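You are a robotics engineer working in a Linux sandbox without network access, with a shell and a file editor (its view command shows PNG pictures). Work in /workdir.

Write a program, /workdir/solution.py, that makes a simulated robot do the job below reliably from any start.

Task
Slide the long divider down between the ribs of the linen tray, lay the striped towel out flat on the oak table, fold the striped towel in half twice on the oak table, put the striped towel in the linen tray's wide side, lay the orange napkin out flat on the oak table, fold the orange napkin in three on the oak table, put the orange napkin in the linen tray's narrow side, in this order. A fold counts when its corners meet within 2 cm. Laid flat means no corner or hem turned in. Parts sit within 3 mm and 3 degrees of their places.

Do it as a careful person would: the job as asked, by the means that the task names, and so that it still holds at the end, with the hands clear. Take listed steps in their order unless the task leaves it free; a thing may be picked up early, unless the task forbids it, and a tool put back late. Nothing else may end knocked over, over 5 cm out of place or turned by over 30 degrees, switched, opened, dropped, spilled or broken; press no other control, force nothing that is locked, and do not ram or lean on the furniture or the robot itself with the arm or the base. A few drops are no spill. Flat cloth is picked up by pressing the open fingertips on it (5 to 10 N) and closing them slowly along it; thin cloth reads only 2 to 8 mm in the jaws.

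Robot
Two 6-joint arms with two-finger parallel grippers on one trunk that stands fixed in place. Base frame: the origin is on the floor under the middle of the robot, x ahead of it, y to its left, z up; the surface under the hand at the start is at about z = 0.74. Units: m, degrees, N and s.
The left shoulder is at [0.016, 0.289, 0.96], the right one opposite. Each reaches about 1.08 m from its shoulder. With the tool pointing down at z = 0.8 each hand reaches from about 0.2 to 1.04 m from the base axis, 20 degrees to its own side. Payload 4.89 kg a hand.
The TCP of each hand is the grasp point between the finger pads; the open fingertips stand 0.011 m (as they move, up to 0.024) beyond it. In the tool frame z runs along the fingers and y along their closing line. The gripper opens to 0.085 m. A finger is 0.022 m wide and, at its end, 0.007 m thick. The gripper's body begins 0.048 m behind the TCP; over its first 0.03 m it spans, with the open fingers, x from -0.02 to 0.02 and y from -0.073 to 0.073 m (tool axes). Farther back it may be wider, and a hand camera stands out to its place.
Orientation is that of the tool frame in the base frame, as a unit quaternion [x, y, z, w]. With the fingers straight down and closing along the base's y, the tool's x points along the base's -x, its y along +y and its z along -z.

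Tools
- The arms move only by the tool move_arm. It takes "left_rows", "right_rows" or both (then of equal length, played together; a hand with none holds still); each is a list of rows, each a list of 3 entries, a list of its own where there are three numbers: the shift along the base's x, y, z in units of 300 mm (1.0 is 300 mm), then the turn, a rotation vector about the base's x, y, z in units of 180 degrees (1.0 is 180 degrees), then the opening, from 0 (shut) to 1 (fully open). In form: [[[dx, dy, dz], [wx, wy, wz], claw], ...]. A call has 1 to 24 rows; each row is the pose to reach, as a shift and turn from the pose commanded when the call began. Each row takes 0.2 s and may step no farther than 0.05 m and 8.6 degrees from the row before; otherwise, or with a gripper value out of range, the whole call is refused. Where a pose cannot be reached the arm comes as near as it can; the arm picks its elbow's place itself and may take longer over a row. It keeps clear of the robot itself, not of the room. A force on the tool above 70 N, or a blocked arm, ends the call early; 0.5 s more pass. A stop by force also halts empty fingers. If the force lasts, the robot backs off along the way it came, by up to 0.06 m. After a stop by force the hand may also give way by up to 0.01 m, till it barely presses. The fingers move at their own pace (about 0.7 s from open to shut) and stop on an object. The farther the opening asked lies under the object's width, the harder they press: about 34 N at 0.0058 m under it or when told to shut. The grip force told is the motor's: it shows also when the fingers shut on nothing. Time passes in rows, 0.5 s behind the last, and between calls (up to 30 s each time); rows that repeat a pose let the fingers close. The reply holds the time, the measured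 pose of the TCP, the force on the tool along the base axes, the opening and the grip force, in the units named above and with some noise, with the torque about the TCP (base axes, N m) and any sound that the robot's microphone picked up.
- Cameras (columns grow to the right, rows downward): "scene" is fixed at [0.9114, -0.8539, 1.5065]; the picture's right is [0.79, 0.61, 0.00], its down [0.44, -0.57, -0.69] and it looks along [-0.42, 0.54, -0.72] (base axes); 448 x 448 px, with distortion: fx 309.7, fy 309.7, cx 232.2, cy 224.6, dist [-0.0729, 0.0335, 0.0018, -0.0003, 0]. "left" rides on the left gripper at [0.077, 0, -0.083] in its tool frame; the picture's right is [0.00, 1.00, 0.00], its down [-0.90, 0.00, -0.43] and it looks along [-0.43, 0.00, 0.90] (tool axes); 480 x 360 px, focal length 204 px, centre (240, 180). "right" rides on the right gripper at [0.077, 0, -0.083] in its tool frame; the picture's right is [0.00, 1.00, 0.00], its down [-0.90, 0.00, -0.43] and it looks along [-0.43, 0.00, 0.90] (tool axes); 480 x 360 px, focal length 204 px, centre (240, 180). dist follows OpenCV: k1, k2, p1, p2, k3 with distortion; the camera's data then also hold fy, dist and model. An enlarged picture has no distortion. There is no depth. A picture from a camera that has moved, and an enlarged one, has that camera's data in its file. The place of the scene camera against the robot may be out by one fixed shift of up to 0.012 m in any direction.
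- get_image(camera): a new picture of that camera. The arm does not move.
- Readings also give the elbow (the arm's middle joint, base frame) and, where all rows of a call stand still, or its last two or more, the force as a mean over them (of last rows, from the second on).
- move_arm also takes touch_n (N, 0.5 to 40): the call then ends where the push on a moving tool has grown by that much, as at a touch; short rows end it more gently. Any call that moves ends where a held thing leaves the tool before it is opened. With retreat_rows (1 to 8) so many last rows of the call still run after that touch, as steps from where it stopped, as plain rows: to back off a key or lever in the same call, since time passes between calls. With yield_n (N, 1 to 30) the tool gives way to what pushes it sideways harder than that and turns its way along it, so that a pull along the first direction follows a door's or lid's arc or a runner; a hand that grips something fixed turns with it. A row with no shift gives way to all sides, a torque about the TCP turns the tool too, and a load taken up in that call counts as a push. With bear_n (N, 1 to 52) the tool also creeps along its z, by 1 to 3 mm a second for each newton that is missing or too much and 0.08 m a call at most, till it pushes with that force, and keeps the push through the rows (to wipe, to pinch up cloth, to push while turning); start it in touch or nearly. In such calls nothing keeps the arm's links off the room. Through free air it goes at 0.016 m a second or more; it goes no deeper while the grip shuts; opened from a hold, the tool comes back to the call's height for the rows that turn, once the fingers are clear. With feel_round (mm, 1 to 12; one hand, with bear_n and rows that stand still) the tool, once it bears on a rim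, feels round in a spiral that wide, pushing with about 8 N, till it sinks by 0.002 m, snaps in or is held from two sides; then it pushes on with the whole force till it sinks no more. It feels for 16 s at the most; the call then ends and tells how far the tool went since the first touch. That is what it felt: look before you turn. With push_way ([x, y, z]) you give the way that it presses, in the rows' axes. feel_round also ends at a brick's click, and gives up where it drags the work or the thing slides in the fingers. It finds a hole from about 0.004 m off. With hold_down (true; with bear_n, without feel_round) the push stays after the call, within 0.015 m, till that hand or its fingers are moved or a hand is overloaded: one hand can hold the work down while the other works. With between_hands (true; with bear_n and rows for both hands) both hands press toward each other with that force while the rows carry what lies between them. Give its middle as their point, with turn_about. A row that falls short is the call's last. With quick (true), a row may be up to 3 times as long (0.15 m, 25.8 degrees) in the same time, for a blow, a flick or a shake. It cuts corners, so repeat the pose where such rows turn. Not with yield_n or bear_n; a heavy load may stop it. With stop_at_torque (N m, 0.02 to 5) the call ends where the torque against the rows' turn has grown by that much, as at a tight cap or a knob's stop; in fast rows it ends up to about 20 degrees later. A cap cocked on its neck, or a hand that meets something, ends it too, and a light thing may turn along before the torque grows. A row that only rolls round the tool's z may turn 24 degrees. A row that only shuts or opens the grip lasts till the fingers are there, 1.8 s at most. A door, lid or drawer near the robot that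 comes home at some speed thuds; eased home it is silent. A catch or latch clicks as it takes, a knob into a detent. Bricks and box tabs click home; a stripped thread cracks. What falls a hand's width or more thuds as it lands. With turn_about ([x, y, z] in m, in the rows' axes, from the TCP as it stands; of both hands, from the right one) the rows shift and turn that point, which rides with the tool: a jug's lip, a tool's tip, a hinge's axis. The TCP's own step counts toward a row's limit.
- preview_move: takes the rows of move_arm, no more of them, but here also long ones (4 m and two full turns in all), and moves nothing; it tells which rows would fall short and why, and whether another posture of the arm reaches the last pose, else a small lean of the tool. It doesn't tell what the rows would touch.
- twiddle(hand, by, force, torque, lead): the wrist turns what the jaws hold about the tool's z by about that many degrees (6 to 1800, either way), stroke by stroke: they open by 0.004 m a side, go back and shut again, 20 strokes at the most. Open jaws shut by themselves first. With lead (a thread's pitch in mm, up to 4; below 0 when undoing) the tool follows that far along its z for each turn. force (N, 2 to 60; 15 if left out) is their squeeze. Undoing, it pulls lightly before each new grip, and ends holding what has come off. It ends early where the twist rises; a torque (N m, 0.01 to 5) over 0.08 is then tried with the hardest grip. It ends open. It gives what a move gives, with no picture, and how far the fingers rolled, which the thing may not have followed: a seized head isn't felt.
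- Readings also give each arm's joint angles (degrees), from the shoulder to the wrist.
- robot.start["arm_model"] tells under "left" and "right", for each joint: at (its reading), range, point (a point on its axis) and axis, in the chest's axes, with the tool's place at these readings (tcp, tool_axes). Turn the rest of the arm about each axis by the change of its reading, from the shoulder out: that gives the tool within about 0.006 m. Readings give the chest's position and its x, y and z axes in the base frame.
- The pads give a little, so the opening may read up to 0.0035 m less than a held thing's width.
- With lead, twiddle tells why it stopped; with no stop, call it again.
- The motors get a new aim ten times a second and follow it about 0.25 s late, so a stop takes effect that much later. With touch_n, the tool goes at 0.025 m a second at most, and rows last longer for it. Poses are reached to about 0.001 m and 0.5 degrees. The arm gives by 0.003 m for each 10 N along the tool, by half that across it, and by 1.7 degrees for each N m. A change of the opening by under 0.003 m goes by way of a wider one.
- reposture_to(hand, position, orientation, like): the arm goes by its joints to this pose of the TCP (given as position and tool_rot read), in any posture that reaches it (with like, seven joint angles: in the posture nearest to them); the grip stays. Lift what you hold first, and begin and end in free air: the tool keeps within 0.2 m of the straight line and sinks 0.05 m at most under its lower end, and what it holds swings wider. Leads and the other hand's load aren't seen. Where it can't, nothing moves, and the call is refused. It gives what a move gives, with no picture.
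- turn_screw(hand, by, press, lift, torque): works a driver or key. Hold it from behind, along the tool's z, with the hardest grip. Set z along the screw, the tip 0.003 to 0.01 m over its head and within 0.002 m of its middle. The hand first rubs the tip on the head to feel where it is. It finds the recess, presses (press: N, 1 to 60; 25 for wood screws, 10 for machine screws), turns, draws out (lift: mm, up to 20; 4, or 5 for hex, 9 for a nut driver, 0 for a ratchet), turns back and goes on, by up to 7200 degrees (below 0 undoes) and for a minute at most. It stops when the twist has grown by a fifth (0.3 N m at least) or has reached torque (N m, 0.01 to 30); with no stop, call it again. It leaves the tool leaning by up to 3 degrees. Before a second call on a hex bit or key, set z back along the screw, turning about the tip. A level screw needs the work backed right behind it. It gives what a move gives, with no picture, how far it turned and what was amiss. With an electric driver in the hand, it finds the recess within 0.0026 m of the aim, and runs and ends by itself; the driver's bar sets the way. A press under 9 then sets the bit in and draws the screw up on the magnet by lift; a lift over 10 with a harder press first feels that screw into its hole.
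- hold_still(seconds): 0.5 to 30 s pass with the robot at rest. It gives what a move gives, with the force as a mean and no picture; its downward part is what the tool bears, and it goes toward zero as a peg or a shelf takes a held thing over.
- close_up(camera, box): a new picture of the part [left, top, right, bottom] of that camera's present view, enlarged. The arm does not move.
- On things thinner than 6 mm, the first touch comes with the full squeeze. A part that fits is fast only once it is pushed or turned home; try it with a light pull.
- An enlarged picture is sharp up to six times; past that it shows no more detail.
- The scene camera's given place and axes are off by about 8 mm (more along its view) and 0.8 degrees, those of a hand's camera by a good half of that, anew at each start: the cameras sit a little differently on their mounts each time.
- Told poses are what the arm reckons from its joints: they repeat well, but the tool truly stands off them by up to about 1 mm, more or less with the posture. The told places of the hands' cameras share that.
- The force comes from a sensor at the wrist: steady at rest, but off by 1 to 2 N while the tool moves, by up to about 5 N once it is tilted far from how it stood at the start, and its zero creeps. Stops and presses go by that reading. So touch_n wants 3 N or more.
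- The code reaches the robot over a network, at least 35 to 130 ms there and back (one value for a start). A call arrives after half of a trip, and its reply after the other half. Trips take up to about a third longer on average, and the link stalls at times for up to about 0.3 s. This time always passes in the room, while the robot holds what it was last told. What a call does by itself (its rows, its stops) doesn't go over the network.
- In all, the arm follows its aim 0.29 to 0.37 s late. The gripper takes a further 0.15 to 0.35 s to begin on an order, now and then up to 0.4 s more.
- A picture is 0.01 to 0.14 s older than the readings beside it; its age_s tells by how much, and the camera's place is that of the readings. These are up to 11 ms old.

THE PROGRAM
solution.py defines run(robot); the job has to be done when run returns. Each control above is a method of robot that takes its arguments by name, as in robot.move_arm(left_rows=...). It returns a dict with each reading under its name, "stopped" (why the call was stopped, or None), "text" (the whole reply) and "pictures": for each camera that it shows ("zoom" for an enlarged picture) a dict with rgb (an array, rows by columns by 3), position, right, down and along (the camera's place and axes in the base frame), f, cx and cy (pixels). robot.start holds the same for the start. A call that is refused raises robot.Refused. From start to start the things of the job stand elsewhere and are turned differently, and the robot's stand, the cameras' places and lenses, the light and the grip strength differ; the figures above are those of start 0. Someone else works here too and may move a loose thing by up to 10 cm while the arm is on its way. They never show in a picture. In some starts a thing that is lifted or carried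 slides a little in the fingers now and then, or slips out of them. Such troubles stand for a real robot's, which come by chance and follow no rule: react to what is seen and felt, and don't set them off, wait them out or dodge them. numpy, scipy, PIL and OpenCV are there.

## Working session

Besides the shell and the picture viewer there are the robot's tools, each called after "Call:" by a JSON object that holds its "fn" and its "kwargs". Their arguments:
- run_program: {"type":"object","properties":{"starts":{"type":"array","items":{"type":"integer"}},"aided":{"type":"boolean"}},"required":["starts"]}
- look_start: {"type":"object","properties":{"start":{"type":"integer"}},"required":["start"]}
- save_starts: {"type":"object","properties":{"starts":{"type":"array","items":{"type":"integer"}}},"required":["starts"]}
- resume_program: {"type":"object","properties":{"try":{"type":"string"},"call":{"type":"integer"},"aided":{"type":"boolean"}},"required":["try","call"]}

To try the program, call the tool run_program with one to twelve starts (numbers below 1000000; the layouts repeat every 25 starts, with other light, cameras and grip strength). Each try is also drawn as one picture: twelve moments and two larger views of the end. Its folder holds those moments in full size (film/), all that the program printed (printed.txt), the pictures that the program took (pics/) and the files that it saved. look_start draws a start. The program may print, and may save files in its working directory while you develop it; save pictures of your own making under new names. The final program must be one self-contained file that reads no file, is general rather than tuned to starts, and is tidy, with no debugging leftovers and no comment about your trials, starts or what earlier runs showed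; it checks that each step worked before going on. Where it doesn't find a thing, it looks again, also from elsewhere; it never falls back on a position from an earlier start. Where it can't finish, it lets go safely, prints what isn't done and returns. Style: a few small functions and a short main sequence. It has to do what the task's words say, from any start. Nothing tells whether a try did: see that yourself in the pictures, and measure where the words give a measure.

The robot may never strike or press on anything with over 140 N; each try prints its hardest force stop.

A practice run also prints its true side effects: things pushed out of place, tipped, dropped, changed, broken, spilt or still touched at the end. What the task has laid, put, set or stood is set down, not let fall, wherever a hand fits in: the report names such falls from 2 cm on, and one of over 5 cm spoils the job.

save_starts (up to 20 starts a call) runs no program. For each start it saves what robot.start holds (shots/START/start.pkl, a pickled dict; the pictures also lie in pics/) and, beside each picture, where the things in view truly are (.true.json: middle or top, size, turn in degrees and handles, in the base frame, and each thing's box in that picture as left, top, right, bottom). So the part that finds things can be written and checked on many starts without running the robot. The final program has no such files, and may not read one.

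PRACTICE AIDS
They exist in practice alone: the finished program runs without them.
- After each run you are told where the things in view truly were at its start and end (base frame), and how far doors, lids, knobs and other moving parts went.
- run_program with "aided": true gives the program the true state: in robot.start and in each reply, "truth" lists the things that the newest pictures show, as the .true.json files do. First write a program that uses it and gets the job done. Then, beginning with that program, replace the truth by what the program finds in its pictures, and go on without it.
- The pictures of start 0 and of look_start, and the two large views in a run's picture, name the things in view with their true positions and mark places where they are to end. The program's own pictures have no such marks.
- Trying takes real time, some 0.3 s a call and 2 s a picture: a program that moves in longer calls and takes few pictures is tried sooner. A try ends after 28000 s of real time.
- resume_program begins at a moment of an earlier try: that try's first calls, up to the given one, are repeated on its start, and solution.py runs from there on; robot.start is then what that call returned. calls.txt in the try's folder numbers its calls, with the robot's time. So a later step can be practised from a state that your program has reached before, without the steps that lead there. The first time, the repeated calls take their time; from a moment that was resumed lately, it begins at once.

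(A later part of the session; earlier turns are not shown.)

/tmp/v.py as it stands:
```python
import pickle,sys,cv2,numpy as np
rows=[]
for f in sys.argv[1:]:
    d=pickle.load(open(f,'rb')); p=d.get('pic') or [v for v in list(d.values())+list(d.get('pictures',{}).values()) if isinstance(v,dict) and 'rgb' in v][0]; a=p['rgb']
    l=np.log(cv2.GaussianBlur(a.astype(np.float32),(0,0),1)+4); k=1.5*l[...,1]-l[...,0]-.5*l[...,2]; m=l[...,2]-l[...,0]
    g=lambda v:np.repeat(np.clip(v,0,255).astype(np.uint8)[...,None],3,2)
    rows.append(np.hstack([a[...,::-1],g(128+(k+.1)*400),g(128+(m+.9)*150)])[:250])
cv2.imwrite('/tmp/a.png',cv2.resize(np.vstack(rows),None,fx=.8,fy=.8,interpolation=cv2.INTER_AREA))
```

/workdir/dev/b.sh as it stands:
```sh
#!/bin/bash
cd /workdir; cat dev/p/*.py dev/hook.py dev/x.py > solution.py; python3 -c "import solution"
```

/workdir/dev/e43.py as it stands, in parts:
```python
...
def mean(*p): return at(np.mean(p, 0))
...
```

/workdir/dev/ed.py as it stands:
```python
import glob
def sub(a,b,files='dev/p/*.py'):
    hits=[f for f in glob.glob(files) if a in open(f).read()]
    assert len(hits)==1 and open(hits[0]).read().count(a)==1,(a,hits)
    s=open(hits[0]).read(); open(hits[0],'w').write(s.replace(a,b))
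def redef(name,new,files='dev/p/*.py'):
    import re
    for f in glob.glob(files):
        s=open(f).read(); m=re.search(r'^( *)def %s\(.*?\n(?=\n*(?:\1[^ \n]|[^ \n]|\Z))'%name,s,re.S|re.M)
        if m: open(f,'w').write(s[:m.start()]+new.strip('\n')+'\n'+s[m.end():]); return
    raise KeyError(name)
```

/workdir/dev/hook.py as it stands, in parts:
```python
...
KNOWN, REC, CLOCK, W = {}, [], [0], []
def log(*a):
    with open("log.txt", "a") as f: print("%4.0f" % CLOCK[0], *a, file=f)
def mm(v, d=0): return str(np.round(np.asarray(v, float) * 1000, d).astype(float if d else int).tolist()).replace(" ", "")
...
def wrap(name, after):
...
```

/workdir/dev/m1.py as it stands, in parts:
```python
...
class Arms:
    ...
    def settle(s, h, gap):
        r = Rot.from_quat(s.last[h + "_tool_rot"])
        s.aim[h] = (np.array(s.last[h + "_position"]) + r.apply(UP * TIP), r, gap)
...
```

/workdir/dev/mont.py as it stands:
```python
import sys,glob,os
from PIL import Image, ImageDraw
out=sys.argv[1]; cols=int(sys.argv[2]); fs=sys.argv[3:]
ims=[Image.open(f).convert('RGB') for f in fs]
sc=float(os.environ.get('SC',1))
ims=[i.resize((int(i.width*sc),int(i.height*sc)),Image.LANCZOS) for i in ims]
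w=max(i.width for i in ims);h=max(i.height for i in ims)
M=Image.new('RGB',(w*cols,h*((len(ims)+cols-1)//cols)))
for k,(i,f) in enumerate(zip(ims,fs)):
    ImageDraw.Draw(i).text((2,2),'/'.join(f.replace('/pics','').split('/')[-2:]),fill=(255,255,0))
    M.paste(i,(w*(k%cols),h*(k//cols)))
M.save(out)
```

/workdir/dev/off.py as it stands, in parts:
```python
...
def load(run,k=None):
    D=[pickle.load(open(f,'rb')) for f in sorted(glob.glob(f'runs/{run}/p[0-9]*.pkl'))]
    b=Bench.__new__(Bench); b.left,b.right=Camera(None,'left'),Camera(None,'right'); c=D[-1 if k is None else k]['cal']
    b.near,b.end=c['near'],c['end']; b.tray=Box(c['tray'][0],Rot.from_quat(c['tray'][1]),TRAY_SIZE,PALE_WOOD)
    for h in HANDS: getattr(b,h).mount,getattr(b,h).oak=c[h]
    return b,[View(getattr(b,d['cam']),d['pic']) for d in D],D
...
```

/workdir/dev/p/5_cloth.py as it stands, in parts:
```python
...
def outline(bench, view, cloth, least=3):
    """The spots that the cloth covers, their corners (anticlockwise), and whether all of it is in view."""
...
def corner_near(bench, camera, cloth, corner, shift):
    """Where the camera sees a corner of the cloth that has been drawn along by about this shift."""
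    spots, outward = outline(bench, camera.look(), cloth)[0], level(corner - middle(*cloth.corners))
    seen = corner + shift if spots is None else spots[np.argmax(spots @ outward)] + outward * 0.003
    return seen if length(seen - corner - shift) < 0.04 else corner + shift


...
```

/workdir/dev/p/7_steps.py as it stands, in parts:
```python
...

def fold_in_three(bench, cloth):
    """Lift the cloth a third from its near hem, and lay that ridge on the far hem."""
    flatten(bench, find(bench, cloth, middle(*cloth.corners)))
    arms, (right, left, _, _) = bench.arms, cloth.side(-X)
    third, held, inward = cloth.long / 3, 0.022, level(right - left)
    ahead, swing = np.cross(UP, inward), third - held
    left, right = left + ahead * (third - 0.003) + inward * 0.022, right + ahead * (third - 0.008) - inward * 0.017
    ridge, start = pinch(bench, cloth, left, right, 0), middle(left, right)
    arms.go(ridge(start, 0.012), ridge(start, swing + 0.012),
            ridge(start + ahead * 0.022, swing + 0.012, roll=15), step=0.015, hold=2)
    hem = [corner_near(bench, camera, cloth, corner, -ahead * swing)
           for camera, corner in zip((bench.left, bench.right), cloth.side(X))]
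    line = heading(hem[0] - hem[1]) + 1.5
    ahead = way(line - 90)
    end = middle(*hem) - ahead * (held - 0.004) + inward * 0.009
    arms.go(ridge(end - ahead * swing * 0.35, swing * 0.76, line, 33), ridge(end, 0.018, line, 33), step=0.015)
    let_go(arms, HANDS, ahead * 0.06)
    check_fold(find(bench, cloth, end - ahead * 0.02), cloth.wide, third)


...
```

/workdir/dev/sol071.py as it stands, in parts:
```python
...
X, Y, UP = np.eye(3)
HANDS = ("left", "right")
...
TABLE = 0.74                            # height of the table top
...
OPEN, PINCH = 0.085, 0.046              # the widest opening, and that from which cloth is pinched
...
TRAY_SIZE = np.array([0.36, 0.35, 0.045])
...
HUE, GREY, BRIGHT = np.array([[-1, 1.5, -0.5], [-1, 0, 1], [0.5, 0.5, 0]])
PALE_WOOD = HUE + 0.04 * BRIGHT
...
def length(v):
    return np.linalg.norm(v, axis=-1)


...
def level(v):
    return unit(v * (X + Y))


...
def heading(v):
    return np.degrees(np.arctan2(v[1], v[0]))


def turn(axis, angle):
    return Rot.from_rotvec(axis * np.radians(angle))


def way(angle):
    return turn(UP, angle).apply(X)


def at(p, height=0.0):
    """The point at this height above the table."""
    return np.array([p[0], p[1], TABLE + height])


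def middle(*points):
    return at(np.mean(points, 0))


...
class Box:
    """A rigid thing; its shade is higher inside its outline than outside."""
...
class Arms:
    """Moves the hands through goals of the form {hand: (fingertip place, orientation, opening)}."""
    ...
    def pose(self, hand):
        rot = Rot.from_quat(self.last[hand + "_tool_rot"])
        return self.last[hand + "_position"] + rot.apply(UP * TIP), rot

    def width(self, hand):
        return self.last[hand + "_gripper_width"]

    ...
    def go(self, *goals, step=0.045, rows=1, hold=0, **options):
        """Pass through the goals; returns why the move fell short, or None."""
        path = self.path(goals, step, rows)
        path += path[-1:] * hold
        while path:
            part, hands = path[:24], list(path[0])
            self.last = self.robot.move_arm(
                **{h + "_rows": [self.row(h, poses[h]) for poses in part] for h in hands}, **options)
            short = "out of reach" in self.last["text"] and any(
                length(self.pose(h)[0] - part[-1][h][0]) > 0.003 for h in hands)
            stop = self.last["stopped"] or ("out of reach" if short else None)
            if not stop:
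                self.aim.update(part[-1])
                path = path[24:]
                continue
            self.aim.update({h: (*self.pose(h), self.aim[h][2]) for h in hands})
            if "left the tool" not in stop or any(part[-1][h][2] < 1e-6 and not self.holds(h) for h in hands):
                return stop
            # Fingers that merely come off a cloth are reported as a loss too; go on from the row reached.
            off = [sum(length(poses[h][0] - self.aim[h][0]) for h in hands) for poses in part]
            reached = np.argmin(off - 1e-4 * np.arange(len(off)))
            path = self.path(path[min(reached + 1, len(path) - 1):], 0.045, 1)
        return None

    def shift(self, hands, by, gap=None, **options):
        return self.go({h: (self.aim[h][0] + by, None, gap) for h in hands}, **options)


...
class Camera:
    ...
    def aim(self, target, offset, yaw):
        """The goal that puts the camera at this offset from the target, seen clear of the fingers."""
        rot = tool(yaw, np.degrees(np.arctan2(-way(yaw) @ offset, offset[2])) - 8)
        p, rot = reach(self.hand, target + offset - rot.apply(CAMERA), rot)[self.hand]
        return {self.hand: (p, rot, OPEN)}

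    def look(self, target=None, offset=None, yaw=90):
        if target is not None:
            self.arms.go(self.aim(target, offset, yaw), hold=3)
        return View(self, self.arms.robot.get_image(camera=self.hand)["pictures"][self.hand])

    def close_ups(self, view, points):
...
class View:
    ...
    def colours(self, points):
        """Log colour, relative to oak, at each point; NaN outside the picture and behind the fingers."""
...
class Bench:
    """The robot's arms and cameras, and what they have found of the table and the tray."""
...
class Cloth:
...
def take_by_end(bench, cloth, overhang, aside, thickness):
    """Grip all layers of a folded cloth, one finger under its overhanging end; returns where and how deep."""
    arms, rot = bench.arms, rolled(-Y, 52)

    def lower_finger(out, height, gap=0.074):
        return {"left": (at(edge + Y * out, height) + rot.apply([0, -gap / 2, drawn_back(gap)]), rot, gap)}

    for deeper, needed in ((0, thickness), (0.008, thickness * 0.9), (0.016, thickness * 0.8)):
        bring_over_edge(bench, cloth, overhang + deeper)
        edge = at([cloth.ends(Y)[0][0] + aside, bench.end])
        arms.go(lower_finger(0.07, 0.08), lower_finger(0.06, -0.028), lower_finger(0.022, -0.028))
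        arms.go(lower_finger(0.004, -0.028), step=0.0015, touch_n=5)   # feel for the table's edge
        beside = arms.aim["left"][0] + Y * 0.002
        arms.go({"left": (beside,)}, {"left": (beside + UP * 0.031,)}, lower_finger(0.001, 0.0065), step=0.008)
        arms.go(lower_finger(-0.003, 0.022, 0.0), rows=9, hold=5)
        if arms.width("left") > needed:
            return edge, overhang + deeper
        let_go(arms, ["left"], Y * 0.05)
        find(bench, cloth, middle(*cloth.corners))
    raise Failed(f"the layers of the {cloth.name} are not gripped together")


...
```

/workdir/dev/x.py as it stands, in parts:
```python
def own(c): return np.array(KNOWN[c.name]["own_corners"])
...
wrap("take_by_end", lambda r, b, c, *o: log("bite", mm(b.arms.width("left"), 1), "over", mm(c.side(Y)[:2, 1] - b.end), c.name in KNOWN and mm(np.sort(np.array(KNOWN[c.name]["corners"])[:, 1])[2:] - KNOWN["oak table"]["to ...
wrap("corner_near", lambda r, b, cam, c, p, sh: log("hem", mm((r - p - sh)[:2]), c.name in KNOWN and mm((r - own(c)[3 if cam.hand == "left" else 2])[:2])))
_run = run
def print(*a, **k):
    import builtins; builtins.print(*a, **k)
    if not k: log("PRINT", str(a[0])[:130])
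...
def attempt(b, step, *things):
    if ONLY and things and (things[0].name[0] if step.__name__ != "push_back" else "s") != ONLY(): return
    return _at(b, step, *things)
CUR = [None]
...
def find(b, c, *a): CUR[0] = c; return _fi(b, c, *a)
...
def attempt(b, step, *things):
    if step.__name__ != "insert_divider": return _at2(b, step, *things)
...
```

```bash
cd /workdir; cat runs/0[3-7]*/log.txt | grep '  !' | sed -E 's/^ *[0-9]+ +! //; s/[0-9.]+/N/g' | cut -c1-170 | sort | uniq -c | sort -rn | head -20
cat > dev/res.py <<'E'
# python3 dev/res.py RUN_start > code that rebuilds the bench of that run
import pickle,glob,sys,numpy as np
c=pickle.load(open(sorted(glob.glob(f'runs/{sys.argv[1]}/p[0-9]*.pkl'))[-1],'rb'))['cal']; L=lambda a:np.asarray(a).tolist()
print(f"""def resumed(robot):
    b = Bench(robot); b.near, b.end = {float(c['near'])}, {float(c['end'])}
    b.tray = Box(np.array({L(c['tray'][0])}), Rot.from_quat({L(c['tray'][1])}), TRAY_SIZE, PALE_WOOD)
    b.left.mount, b.left.oak = np.array({L(c['left'][0])}), np.array({L(c['left'][1])})
    b.right.mount, b.right.oak = np.array({L(c['right'][0])}), np.array({L(c['right'][1])})
    for h in HANDS: b.arms.aim[h] = (*b.arms.pose(h), 0.0 if b.arms.width(h) < 0.01 else b.arms.width(h))
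    return b
""")
E
cp dev/x0.py dev/x.py; python3 dev/res.py 072_start29 >> dev/x.py; cat >> dev/x.py <<'E'
def _run(robot):
    b = resumed(robot); arms = b.arms; nap = Cloth("orange napkin", orange, 0.277, 0.268); CUR[0] = nap
    P = {h: arms.pose(h) for h in HANDS}; centre = middle(P["left"][0], P["right"][0]); line = heading(P["left"][0] - P["right"][0]); ahead = way(line - 90)
    log(mm(P["left"][0]), mm(P["right"][0]), line, [arms.last[h + "_contact_force"] for h in HANDS])
    def ridge(to, height, new_line=line, roll=0, slack=0, tilt=0):
        spin = turn(UP, new_line - line)
        return {h: (at(to + spin.apply(p - centre - level(p - centre) * slack), height), turn(way(new_line), roll - 15) * spin * rot * turn(Y, tilt)) for h, (p, rot) in P.items()}
    def see(tag):
        for c in (b.left, b.right): c.look()
        log(tag, mm(own(nap) - centre))
    see("0")
    arms.go(ridge(centre, 0.082, roll=15, slack=0.003), hold=3); see("slack")
    arms.go(ridge(centre - ahead * 0.05, 0.082, roll=0, slack=0.003), step=0.015, hold=3); see("back")
    arms.go(ridge(centre + ahead * 0.06, 0.2, roll=0, slack=0.002), step=0.02, hold=3); see("high")
    arms.go(ridge(centre + ahead * 0.11, 0.18, slack=0.002), ridge(centre + ahead * 0.1, 0.165, slack=0.002), ridge(centre + ahead * 0.03, 0.13, slack=0.002), ridge(centre - ahead * 0.03, 0.082, slack=0.002), ridge(centre, 0.082, roll=15, slack=0.002), step=0.02, hold=3); see("again")
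E
bash dev/b.sh
```

```text
    232    ! N stopped in row N (right hand): the held thing left the tool; the commanded pose is now the measured one
    231 stopped in row N (left hand): the force on the tool changed by as much as was asked; the commanded pose now lies on the row's line, as far along as the tool got
    192    ! N stopped in row N (left hand): the held thing left the tool; the commanded pose is now the measured one
     61 left hand out of reach, : row N (row N: the arm would meet the other arm; short by N m and N degrees)
     39 left hand out of reach, : row N (row N: joint N at its end (N is at the shoulder); short by N m and N degrees)
     32    ! N stopped in row N (left hand): the force on the tool passed its limit at N N (the readings are from after the stop); the commanded pose is now the measured one
     27 stopped in row N (left hand): the force on the tool changed by as much as was asked; the commanded pose now lies on the row's line, as far along as th
     22 stopped in row N (left hand): the force on the tool passed its limit at N N (the readings are from after the stop) CP
     22    ! N left hand out of reach, approached as far as the arm can: row N (row N: joint N at its end (N is at the shoulder); short by N m and N degrees)
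     21 left hand out of reach, : row N (row N: the arm would meet the robot's body; short by N m and N degrees)
     19 left hand out of reach, approached as far as the arm can: row N (row N: joint N at its end (N is at the shoulder); short by N m and N degrees)
     11 stopped in row N (left hand): the held thing left the tool CP
     10    ! N left hand out of reach, approached as far as the arm can: row N (row N: the arm would meet the other arm; short by N m and N degrees)
      6 left hand out of reach, approached as far as the arm can: row N (row N: the arm would meet the robot's body; short by N m and N degrees)
      6 left hand out of reach, : row N (row N: the arm can't take that pose from this posture; short by N m and N degrees)
      6    ! N stopped in row N (right hand): the force on the tool passed its limit at N N (the readings are from after the stop); the commanded pose is now the measured one
      4 stopped in row N (right hand): the held thing left the tool CP
      4 left hand out of reach, approached as far as the arm can: row N (row N: the arm would meet the other arm; short by N m and N degrees)
      3 left hand out of reach, : row N (row N: joint N, N at its end (N is at the shoulder); short by N m and N degrees)
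      3    ! N left hand out of reach, approached as far as the arm can: row N (row N: the arm would meet the other arm; short by N m and N degrees) | stopped in row N (left hand
```

Call:
{"fn": "resume_program", "kwargs": {"try": "072_start29", "call": 117, "aided": true}}

```text
refused: call: 1 to 116 in that try
```

```bash
cd /workdir; cat runs/074_start29/log.txt; SC=0.8 python3 dev/mont.py /tmp/a.png 5 $(ls runs/074_start29/pics/*_left.png | tail -5) $(ls runs/074_start29/pics/*_right.png | tail -5)
```

```text
cat: runs/074_start29/log.txt: No such file or directory
ls: cannot access 'runs/074_start29/pics/*_left.png': No such file or directory
ls: cannot access 'runs/074_start29/pics/*_right.png': No such file or directory
Traceback (most recent call last):
  File "/workdir/dev/mont.py", line 7, in <module>
    w=max(i.width for i in ims);h=max(i.height for i in ims)
ValueError: max() iterable argument is empty
```

View /tmp/a.png

```text
The path /tmp/a.png does not exist. Please provide a valid path.
```

```bash
cd /workdir; tail -32 runs/072_start29/calls.txt | tr '\n' ';'; grep -l 'passed its limit' runs/0[4-7]*/log.txt | tr '\n' ' '
```

```text
85 129.1 s move_arm;86 129.2 s get_image;87 132.3 s move_arm;88 132.4 s get_image;89 132.7 s get_image;90 133.9 s move_arm;91 135.9 s move_arm;92 137.1 s move_arm;93 138.1 s move_arm;94 141.0 s move_arm;95 142.8 s move_arm;96 145.8 s move_arm;97 145.9 s get_image;98 146.1 s get_image;99 148.8 s move_arm;100 148.9 s get_image;101 150.8 s move_arm;102 150.9 s get_image;103 151.1 s get_image;104 152.9 s move_arm;105 153.0 s get_image;106 153.2 s get_image;107 154.6 s move_arm;108 154.7 s get_image;109 154.8 s get_image;110 157.8 s move_arm;111 160.6 s move_arm;112 160.7 s get_image;113 163.0 s move_arm;114 163.9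 s move_arm;115 165.3 s move_arm;116 166.3 s move_arm;runs/053_start8/log.txt runs/055_start28/log.txt runs/062_start28/log.txt runs/062_start29/log.txt runs/062_start31/log.txt runs/062_start33/log.txt runs/062_start37/log.txt runs/062_start38/log.txt runs/062_start40/log.txt runs/062_start44/log.txt runs/062_start46/log.txt runs/068_start25/log.txt runs/068_start4/log.txt 
```

Call:
{"fn": "resume_program", "kwargs": {"try": "072_start29", "call": 96, "aided": true}}

```text
start 29: the program ran to its end; ended at 159 s after 14 calls; force stops 0; side effects: ln napkin is still touched; picture: runs/074_start29/film.png
truly, at the start (base frame, m): linen tray middle [0.746, 0.24, 0.762], turned -91.0 degrees; long divider middle [0.794, 0.512, 0.777], turned 10.0 degrees; striped towel middle [0.931, -0.379, 0.745], its own corners [[0.862, -0.232, 0.741], [0.838, -0.513, 0.741], [1.039, -0.526, 0.741], [1.032, -0.24, 0.741]], 48% lying open; oak table top [0.73, 0.07, 0.74], turned -90.0 degrees; linen tray's wide side top [0.747, 0.311, 0.745], turned -91.0 degrees; orange napkin middle [0.899, -0.093, 0.744], its own corners [[0.763, -0.097, 0.741], [1.018, -0.153, 0.741], [1.043, -0.026, 0.741], [0.78, -0.009, 0.741]], 52% lying open; linen tray's narrow side top [0.745, 0.139, 0.745], turned -91.0 degrees
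truly, at the end (base frame, m): linen tray middle [0.746, 0.24, 0.762], turned -91.0 degrees; long divider middle [0.794, 0.512, 0.777], turned 10.0 degrees; striped towel middle [0.912, -0.385, 0.745], its own corners [[0.75, -0.268, 0.741], [0.845, -0.527, 0.741], [1.039, -0.525, 0.741], [1.032, -0.24, 0.741]], 56% lying open; oak table top [0.73, 0.07, 0.74], turned -90.0 degrees; linen tray's wide side top [0.747, 0.311, 0.745], turned -91.0 degrees; orange napkin middle [0.519, -0.148, 0.78], its own corners [[0.489, 0.008, 0.796], [0.489, -0.262, 0.756], [0.564, -0.306, 0.741], [0.611, -0.034, 0.741]], 46% lying open; linen tray's narrow side top [0.745, 0.139, 0.745], turned -91.0 degrees
```

```bash
cd /workdir; cat runs/074_start29/log.txt; SC=0.8 python3 dev/mont.py /tmp/a.png 5 $(ls runs/074_start29/pics/*_left.png | tail -5) $(ls runs/074_start29/pics/*_right.png | tail -5)
```

```text
 146 [505,-29,823] [497,-249,822] 87.84025316792254 [[0.4, -0.3, 0.8], [0.1, 1.5, 0.4]]
 146 0 [[-1,142,85],[-24,-115,21],[77,-163,1],[116,109,1]]
 148 slack [[-9,147,61],[-12,-122,16],[77,-163,1],[116,109,1]]
 150 back [[-62,149,48],[-57,-121,15],[46,-162,1],[86,111,1]]
 154 high [[48,145,161],[52,-126,133],[64,-165,77],[62,103,41]]
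 158 again [[-13,147,55],[-13,-123,16],[63,-167,1],[110,105,1]]
```

View /tmp/a.png

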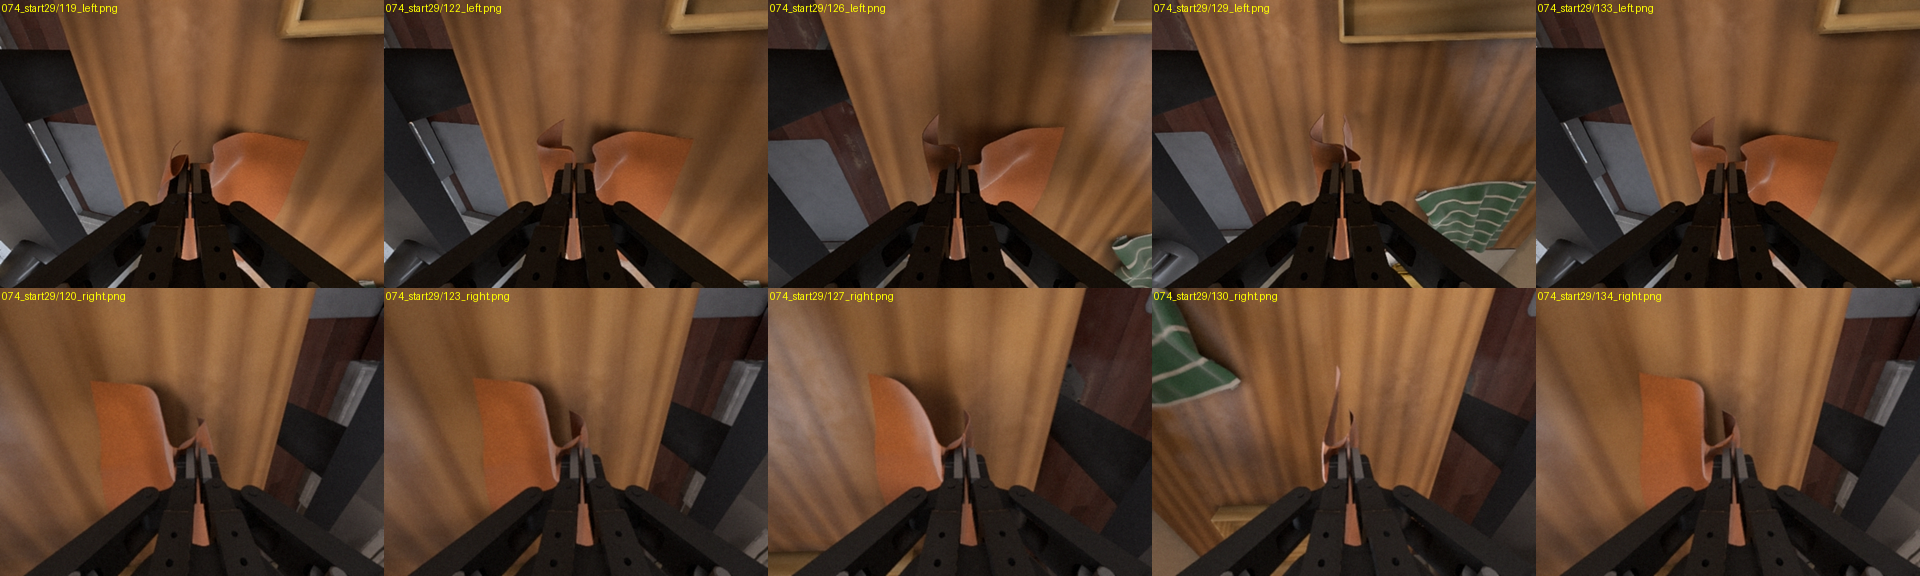

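```bash
cd /workdir; cat > /tmp/e.py <<'E'
exec(open('dev/ed.py').read())
sub('''            self.arms.go(self.aim(target, offset, yaw), hold=3)
''','''            self.arms.go(self.aim(target, offset, yaw), hold=3)
            self.arms.settle([self.hand])
''')
sub('''    def width(self, hand):''','''    def settle(self, hands):
        """Reckon on from where the hands truly are."""
        self.aim.update({h: (*self.pose(h), self.aim[h][2]) for h in hands})

    def width(self, hand):''')
sub('''            self.aim.update({h: (*self.pose(h), self.aim[h][2]) for h in hands})
            if "left''','''            self.settle(hands)
            if "left''')
sub('''        arms.go(lower_finger(0.07, 0.08), lower_finger(0.06, -0.028), lower_finger(0.022, -0.028))
        arms.go(lower_finger(0.004, -0.028), step=0.0015, touch_n=5)   # feel for the table's edge
        beside = arms.aim["left"][0] + Y * 0.002
        arms.go({"left": (beside,)}, {"left": (beside + UP * 0.031,)}, lower_finger(0.001, 0.0065), step=0.008)
        arms.go(lower_finger(-0.003, 0.022, 0.0), rows=9, hold=5)
        if arms.width("left") > needed:''','''        arms.go(lower_finger(0.07, 0.08), lower_finger(0.06, -0.028), lower_finger(0.022, -0.028))
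        arms.go(lower_finger(0.004, -0.026), step=0.0015, touch_n=5)   # feel for the table's edge
        top = arms.aim["left"][0][2] - TABLE + 0.03
        for _ in range(5):
            arms.shift(["left"], Y * 0.003)
            if not arms.go({"left": (at(arms.aim["left"][0], top),)}, touch_n=12):
                break
        arms.go(lower_finger(0.001, 0.0065), step=0.008)
        arms.go(lower_finger(-0.003, 0.022, 0.0), rows=9, hold=5)
        if needed < arms.width("left") < 0.015:''')
redef('corner_near','''
def hem_corner(bench, camera, cloth, expected):
    """Where a hand that has lifted the cloth sees the corner beside it, and whether that side hangs evenly.

    A side that flares out uncovers the deep shadow under the cloth."""
    view, outward = camera.look(), level(expected - middle(*cloth.corners))
    spots = outline(bench, view, cloth)[0]
    seen = expected + outward if spots is None else spots[np.argmax(spots @ outward)] + outward * 0.003
    if length(seen - expected) > 0.04:
        return expected, False
    side = np.linspace(at(bench.arms.aim[camera.hand][0]), seen - outward * 0.025, 30)[:21]
    light = (view.colours(side) @ BRIGHT).reshape(-1, 3).mean(1)
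    return seen, not (length(seen - expected) > 0.022 or light.min() < light[-1] - 0.58)
''')
sub('''def fold_in_three(bench, cloth):''','''def fold_in_three(bench, cloth, tries=2):''')
sub('''(third - 0.003) + inward * 0.022, right + ahead * (third - 0.008)''','''(third - 0.001) + inward * 0.022, right + ahead * (third - 0.006)''')
sub('''    hem = [corner_near(bench, camera, cloth, corner, -ahead * swing)
           for camera, corner in zip((bench.left, bench.right), cloth.side(X))]
    line''','''    cloth.corners += inward * 0.003 - ahead * (swing - 0.016)   # lifting draws the far hem along
    expected = cloth.side(X)[:2]
    hem, even = zip(*(hem_corner(bench, *pair, cloth) for pair in zip((bench.left, bench.right), expected)))
    if tries and not all(even):
        arms.go(ridge(start + ahead * 0.06, 0.02, roll=33), ridge(start - ahead * 0.06, 0.012), step=0.02)
        arms.shift(HANDS, 0, PINCH + 0.015, rows=3, hold=2)
        arms.shift(HANDS, UP * 0.09)
        return fold_in_three(bench, cloth, tries - 1)
    hem = hem + np.clip((expected - hem) / 2, -0.004, 0.004)   # shares an error between the two creases
    line''')
sub('''def hem_corner(bench, camera, cloth, expected):''','''def hem_corner(bench, camera, expected, cloth):''')
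sub('''(held - 0.004) + inward''','''(held - 0.003) + inward''')
sub('''wrap("corner_near", lambda r, b, cam, c, p, sh: log("hem", mm((r - p - sh)[:2]), c.name in KNOWN and mm((r - own(c)[3 if cam.hand == "left" else 2])[:2])))''',
'''wrap("hem_corner", lambda r, b, cam, p, c: log("hem", mm((r[0] - p)[:2]), c.name in KNOWN and mm((r[0] - own(c)[3 if cam.hand == "left" else 2])[:2]) + " flap" + mm(own(c)[:2, 2] - TABLE), "" if r[1] else "PRINT uneven"))
_se = Arms.settle
def _s(s, hands):
    for h in hands:
        if traceback.extract_stack()[-2].name == "look" and length(s.pose(h)[0] - s.aim[h][0]) > 0.0008: log("drift", h, mm(s.pose(h)[0] - s.aim[h][0], 1))
    _se(s, hands)
Arms.settle = _s''','dev/x0.py')
E
python3 /tmp/e.py; sed -n '/^def fold_in_three/,/^def stow/p' dev/p/7_steps.py; grep -n -A14 'def hem_corner' dev/p/5_cloth.py | tail -5
cp dev/x0.py dev/x.py; python3 dev/res.py 072_start29 >> dev/x.py; cat >> dev/x.py <<'E'
def _run(robot):
    b = resumed(robot); arms = b.arms; nap = Cloth("orange napkin", orange, 0.277, 0.268); CUR[0] = nap
    P = {h: arms.pose(h) for h in HANDS}; centre = middle(P["left"][0], P["right"][0]); line = heading(P["left"][0] - P["right"][0]); ahead = way(line - 90)
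    def ridge(to, height, new_line=line, roll=0, slack=0, tilt=0):
        spin = turn(UP, new_line - line)
        return {h: (at(to + spin.apply(p - centre - level(p - centre) * slack), height), turn(way(new_line), roll - 15) * spin * rot * turn(Y, tilt)) for h, (p, rot) in P.items()}
    def see(tag):
        for c in (b.left, b.right): c.look()
        log(tag, mm(own(nap) - centre))
    start = centre - ahead * 0.022
    arms.go(ridge(start + ahead * 0.06, 0.02, roll=33), ridge(start - ahead * 0.06, 0.012), step=0.02)
    arms.shift(HANDS, 0, PINCH + 0.015, rows=3, hold=2)
    arms.shift(HANDS, UP * 0.09); see("back")
    find(b, nap, centre)
    attempt(b, fold_in_three, nap)
E
bash dev/b.sh
```

```text
def fold_in_three(bench, cloth, tries=2):
    """Lift the cloth a third from its near hem, and lay that ridge on the far hem."""
    flatten(bench, find(bench, cloth, middle(*cloth.corners)))
    arms, (right, left, _, _) = bench.arms, cloth.side(-X)
    third, held, inward = cloth.long / 3, 0.022, level(right - left)
    ahead, swing = np.cross(UP, inward), third - held
    left, right = left + ahead * (third - 0.001) + inward * 0.022, right + ahead * (third - 0.006) - inward * 0.017
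    ridge, start = pinch(bench, cloth, left, right, 0), middle(left, right)
    arms.go(ridge(start, 0.012), ridge(start, swing + 0.012),
            ridge(start + ahead * 0.022, swing + 0.012, roll=15), step=0.015, hold=2)
    cloth.corners += inward * 0.003 - ahead * (swing - 0.016)   # lifting draws the far hem along
    expected = cloth.side(X)[:2]
    hem, even = zip(*(hem_corner(bench, *pair, cloth) for pair in zip((bench.left, bench.right), expected)))
    if tries and not all(even):
        arms.go(ridge(start + ahead * 0.06, 0.02, roll=33), ridge(start - ahead * 0.06, 0.012), step=0.02)
        arms.shift(HANDS, 0, PINCH + 0.015, rows=3, hold=2)
        arms.shift(HANDS, UP * 0.09)
        return fold_in_three(bench, cloth, tries - 1)
    hem = hem + np.clip((expected - hem) / 2, -0.004, 0.004)   # shares an error between the two creases
    line = heading(hem[0] - hem[1]) + 1.5
    ahead = way(line - 90)
    end = middle(*hem) - ahead * (held - 0.003) + inward * 0.009
    arms.go(ridge(end - ahead * swing * 0.35, swing * 0.76, line, 33), ridge(end, 0.018, line, 33), step=0.015)
    let_go(arms, HANDS, ahead * 0.06)
    check_fold(find(bench, cloth, end - ahead * 0.02), cloth.wide, third)


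def stow(bench, cloth, side, width, overhang, aside, thickness, roll):
111-    light = (view.colours(side) @ BRIGHT).reshape(-1, 3).mean(1)
112-    return seen, not (length(seen - expected) > 0.022 or light.min() < light[-1] - 0.58)
113-
114-
115-def still_there(bench, cloth):
```

Call:
{"fn": "resume_program", "kwargs": {"try": "072_start29", "call": 96, "aided": true}}

```text
start 29: the program ran to its end; ended at 463 s after 174 calls; force stops 0; side effects: none; picture: runs/075_start29/film.png
truly, at the start (base frame, m): linen tray middle [0.746, 0.24, 0.762], turned -91.0 degrees; long divider middle [0.794, 0.512, 0.777], turned 10.0 degrees; striped towel middle [0.931, -0.379, 0.745], its own corners [[0.862, -0.232, 0.741], [0.838, -0.513, 0.741], [1.039, -0.526, 0.741], [1.032, -0.24, 0.741]], 48% lying open; oak table top [0.73, 0.07, 0.74], turned -90.0 degrees; linen tray's wide side top [0.747, 0.311, 0.745], turned -91.0 degrees; orange napkin middle [0.899, -0.093, 0.744], its own corners [[0.763, -0.097, 0.741], [1.018, -0.153, 0.741], [1.043, -0.026, 0.741], [0.78, -0.009, 0.741]], 52% lying open; linen tray's narrow side top [0.745, 0.139, 0.745], turned -91.0 degrees
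truly, at the end (base frame, m): linen tray middle [0.746, 0.24, 0.762], turned -91.0 degrees; long divider middle [0.794, 0.512, 0.777], turned 10.0 degrees; striped towel middle [0.912, -0.385, 0.745], its own corners [[0.75, -0.268, 0.741], [0.845, -0.527, 0.741], [1.039, -0.525, 0.741], [1.032, -0.24, 0.741]], 56% lying open; oak table top [0.73, 0.07, 0.74], turned -90.0 degrees; linen tray's wide side top [0.747, 0.311, 0.745], turned -91.0 degrees; orange napkin middle [0.567, -0.159, 0.744], its own corners [[0.509, -0.026, 0.753], [0.54, -0.298, 0.759], [0.627, -0.289, 0.741], [0.597, -0.016, 0.741]], 37% lying open; linen tray's narrow side top [0.745, 0.139, 0.745], turned -91.0 degrees; divider stand middle [0.794, 0.512, 0.755], turned 10.0 degrees
```

```bash
cd /workdir; cat runs/075_start29/log.txt; C=6 python3 dev/v.py 075 see
```

```text
 154 back [[-98,154,1],[-59,-113,1],[71,-148,1],[58,128,1]]
 160 see 2 _run o [132,8] sides [274,191,276,185] own [158,270,135,276] open 0.7 top 23 err [3,8,6,4]
 161 see 3 fold_in_three o [132,7] sides [278,186,274,183] own [158,270,135,276] open 0.7 top 23 err [1,5,6,2]
 184 see 4 pull_in o [83,-14] sides [275,237,290,205] own [204,267,154,272] open 0.81 top 20 err [14,11,2,2]
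 199 drift right [0.5,-0.0,-0.9]
 199 see 5 pull_out o [198,6] sides [274,250,272,260] own [231,270,243,273] open 0.93 top 8 err [1,2,2,3]
 232 drift right [-0.8,0.1,0.6]
 232 see 6 pull_in o [104,-4] sides [278,240,272,246] own [247,260,254,275] open 0.94 top 6 err [10,3,4,2]
 247 see 7 pull_out o [187,6] sides [272,266,280,276] own [268,266,279,275] open 1.0 top 5 err [3,2,3,6]
 258 pinch [2.7,1.9]
 261 hem [12,-27] [3,-1] flap[23,18] PRINT uneven
 261 hem [0,0] [34,22] flap[23,18] PRINT uneven
 276 see 12 fold_in_three o [112,-7] sides [275,156,262,113] own [128,271,82,276] open 0.5 top 29 err [2,3,5,3]
 292 see 13 pull_out o [207,0] sides [272,254,275,216] own [238,272,198,274] open 0.87 top 27 err [6,2,3,7]
 324 see 14 pull_in o [102,-1] sides [274,241,288,242] own [239,261,243,275] open 0.92 top 10 err [22,5,3,5]
 340 drift right [-1.9,0.4,1.3]
 340 see 15 pull_out o [184,6] sides [270,268,278,274] own [270,267,278,274] open 1.0 top 6 err [5,2,2,4]
 352 pinch [1.9,1.9]
 355 hem [6,-21] [2,-1] flap[18,17] PRINT uneven
 355 hem [0,0] [40,19] flap[18,17] PRINT uneven
 370 see 20 fold_in_three o [120,5] sides [278,138,272,134] own [107,276,72,276] open 0.53 top 31 err [1,3,0,3]
 387 drift right [-1.0,-0.1,-0.6]
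 387 see 21 pull_out o [204,6] sides [274,246,276,230] own [233,271,195,275] open 0.89 top 18 err [8,3,2,5]
 418 see 22 pull_in o [87,-15] sides [275,232,274,190] own [231,262,197,276] open 0.82 top 21 err [7,7,2,2]
 433 see 23 pull_out o [184,-2] sides [278,278,272,268] own [271,269,278,273] open 1.0 top 5 err [3,2,3,3]
 446 pinch [1.9,1.9]
 449 hem [1,2] [1,2] flap[22,19] 
 449 hem [-1,4] [1,-1] flap[22,19] 
 463 see 28 fold_in_three o [225,-12] sides [278,92,283,95] own [89,274,89,275] open 0.37 top 20 err [2,4,7,3]
 463 DONE fold_in_three H[89,87]lat[0,1]in[2,5,1,5]
```

View /tmp/a.png

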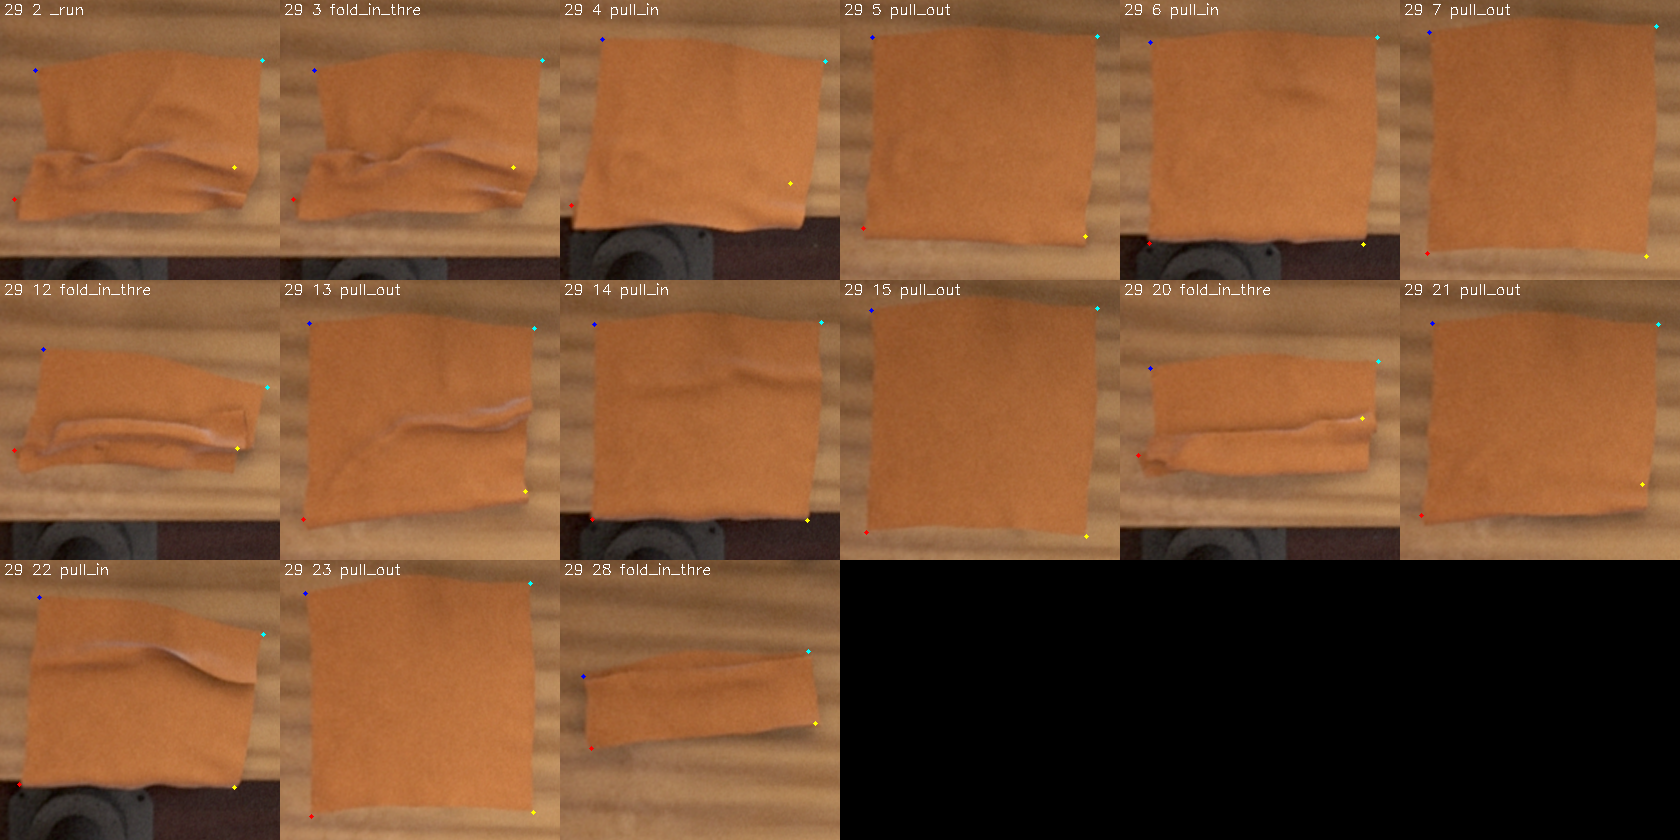

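```bash
cd /workdir; sed -i 's/def fold_in_three(bench, cloth, tries=2)/def fold_in_three(bench, cloth, tries=3)/' dev/p/7_steps.py; cp dev/x0.py dev/x.py; bash dev/b.sh
```

```text
(no output)
```

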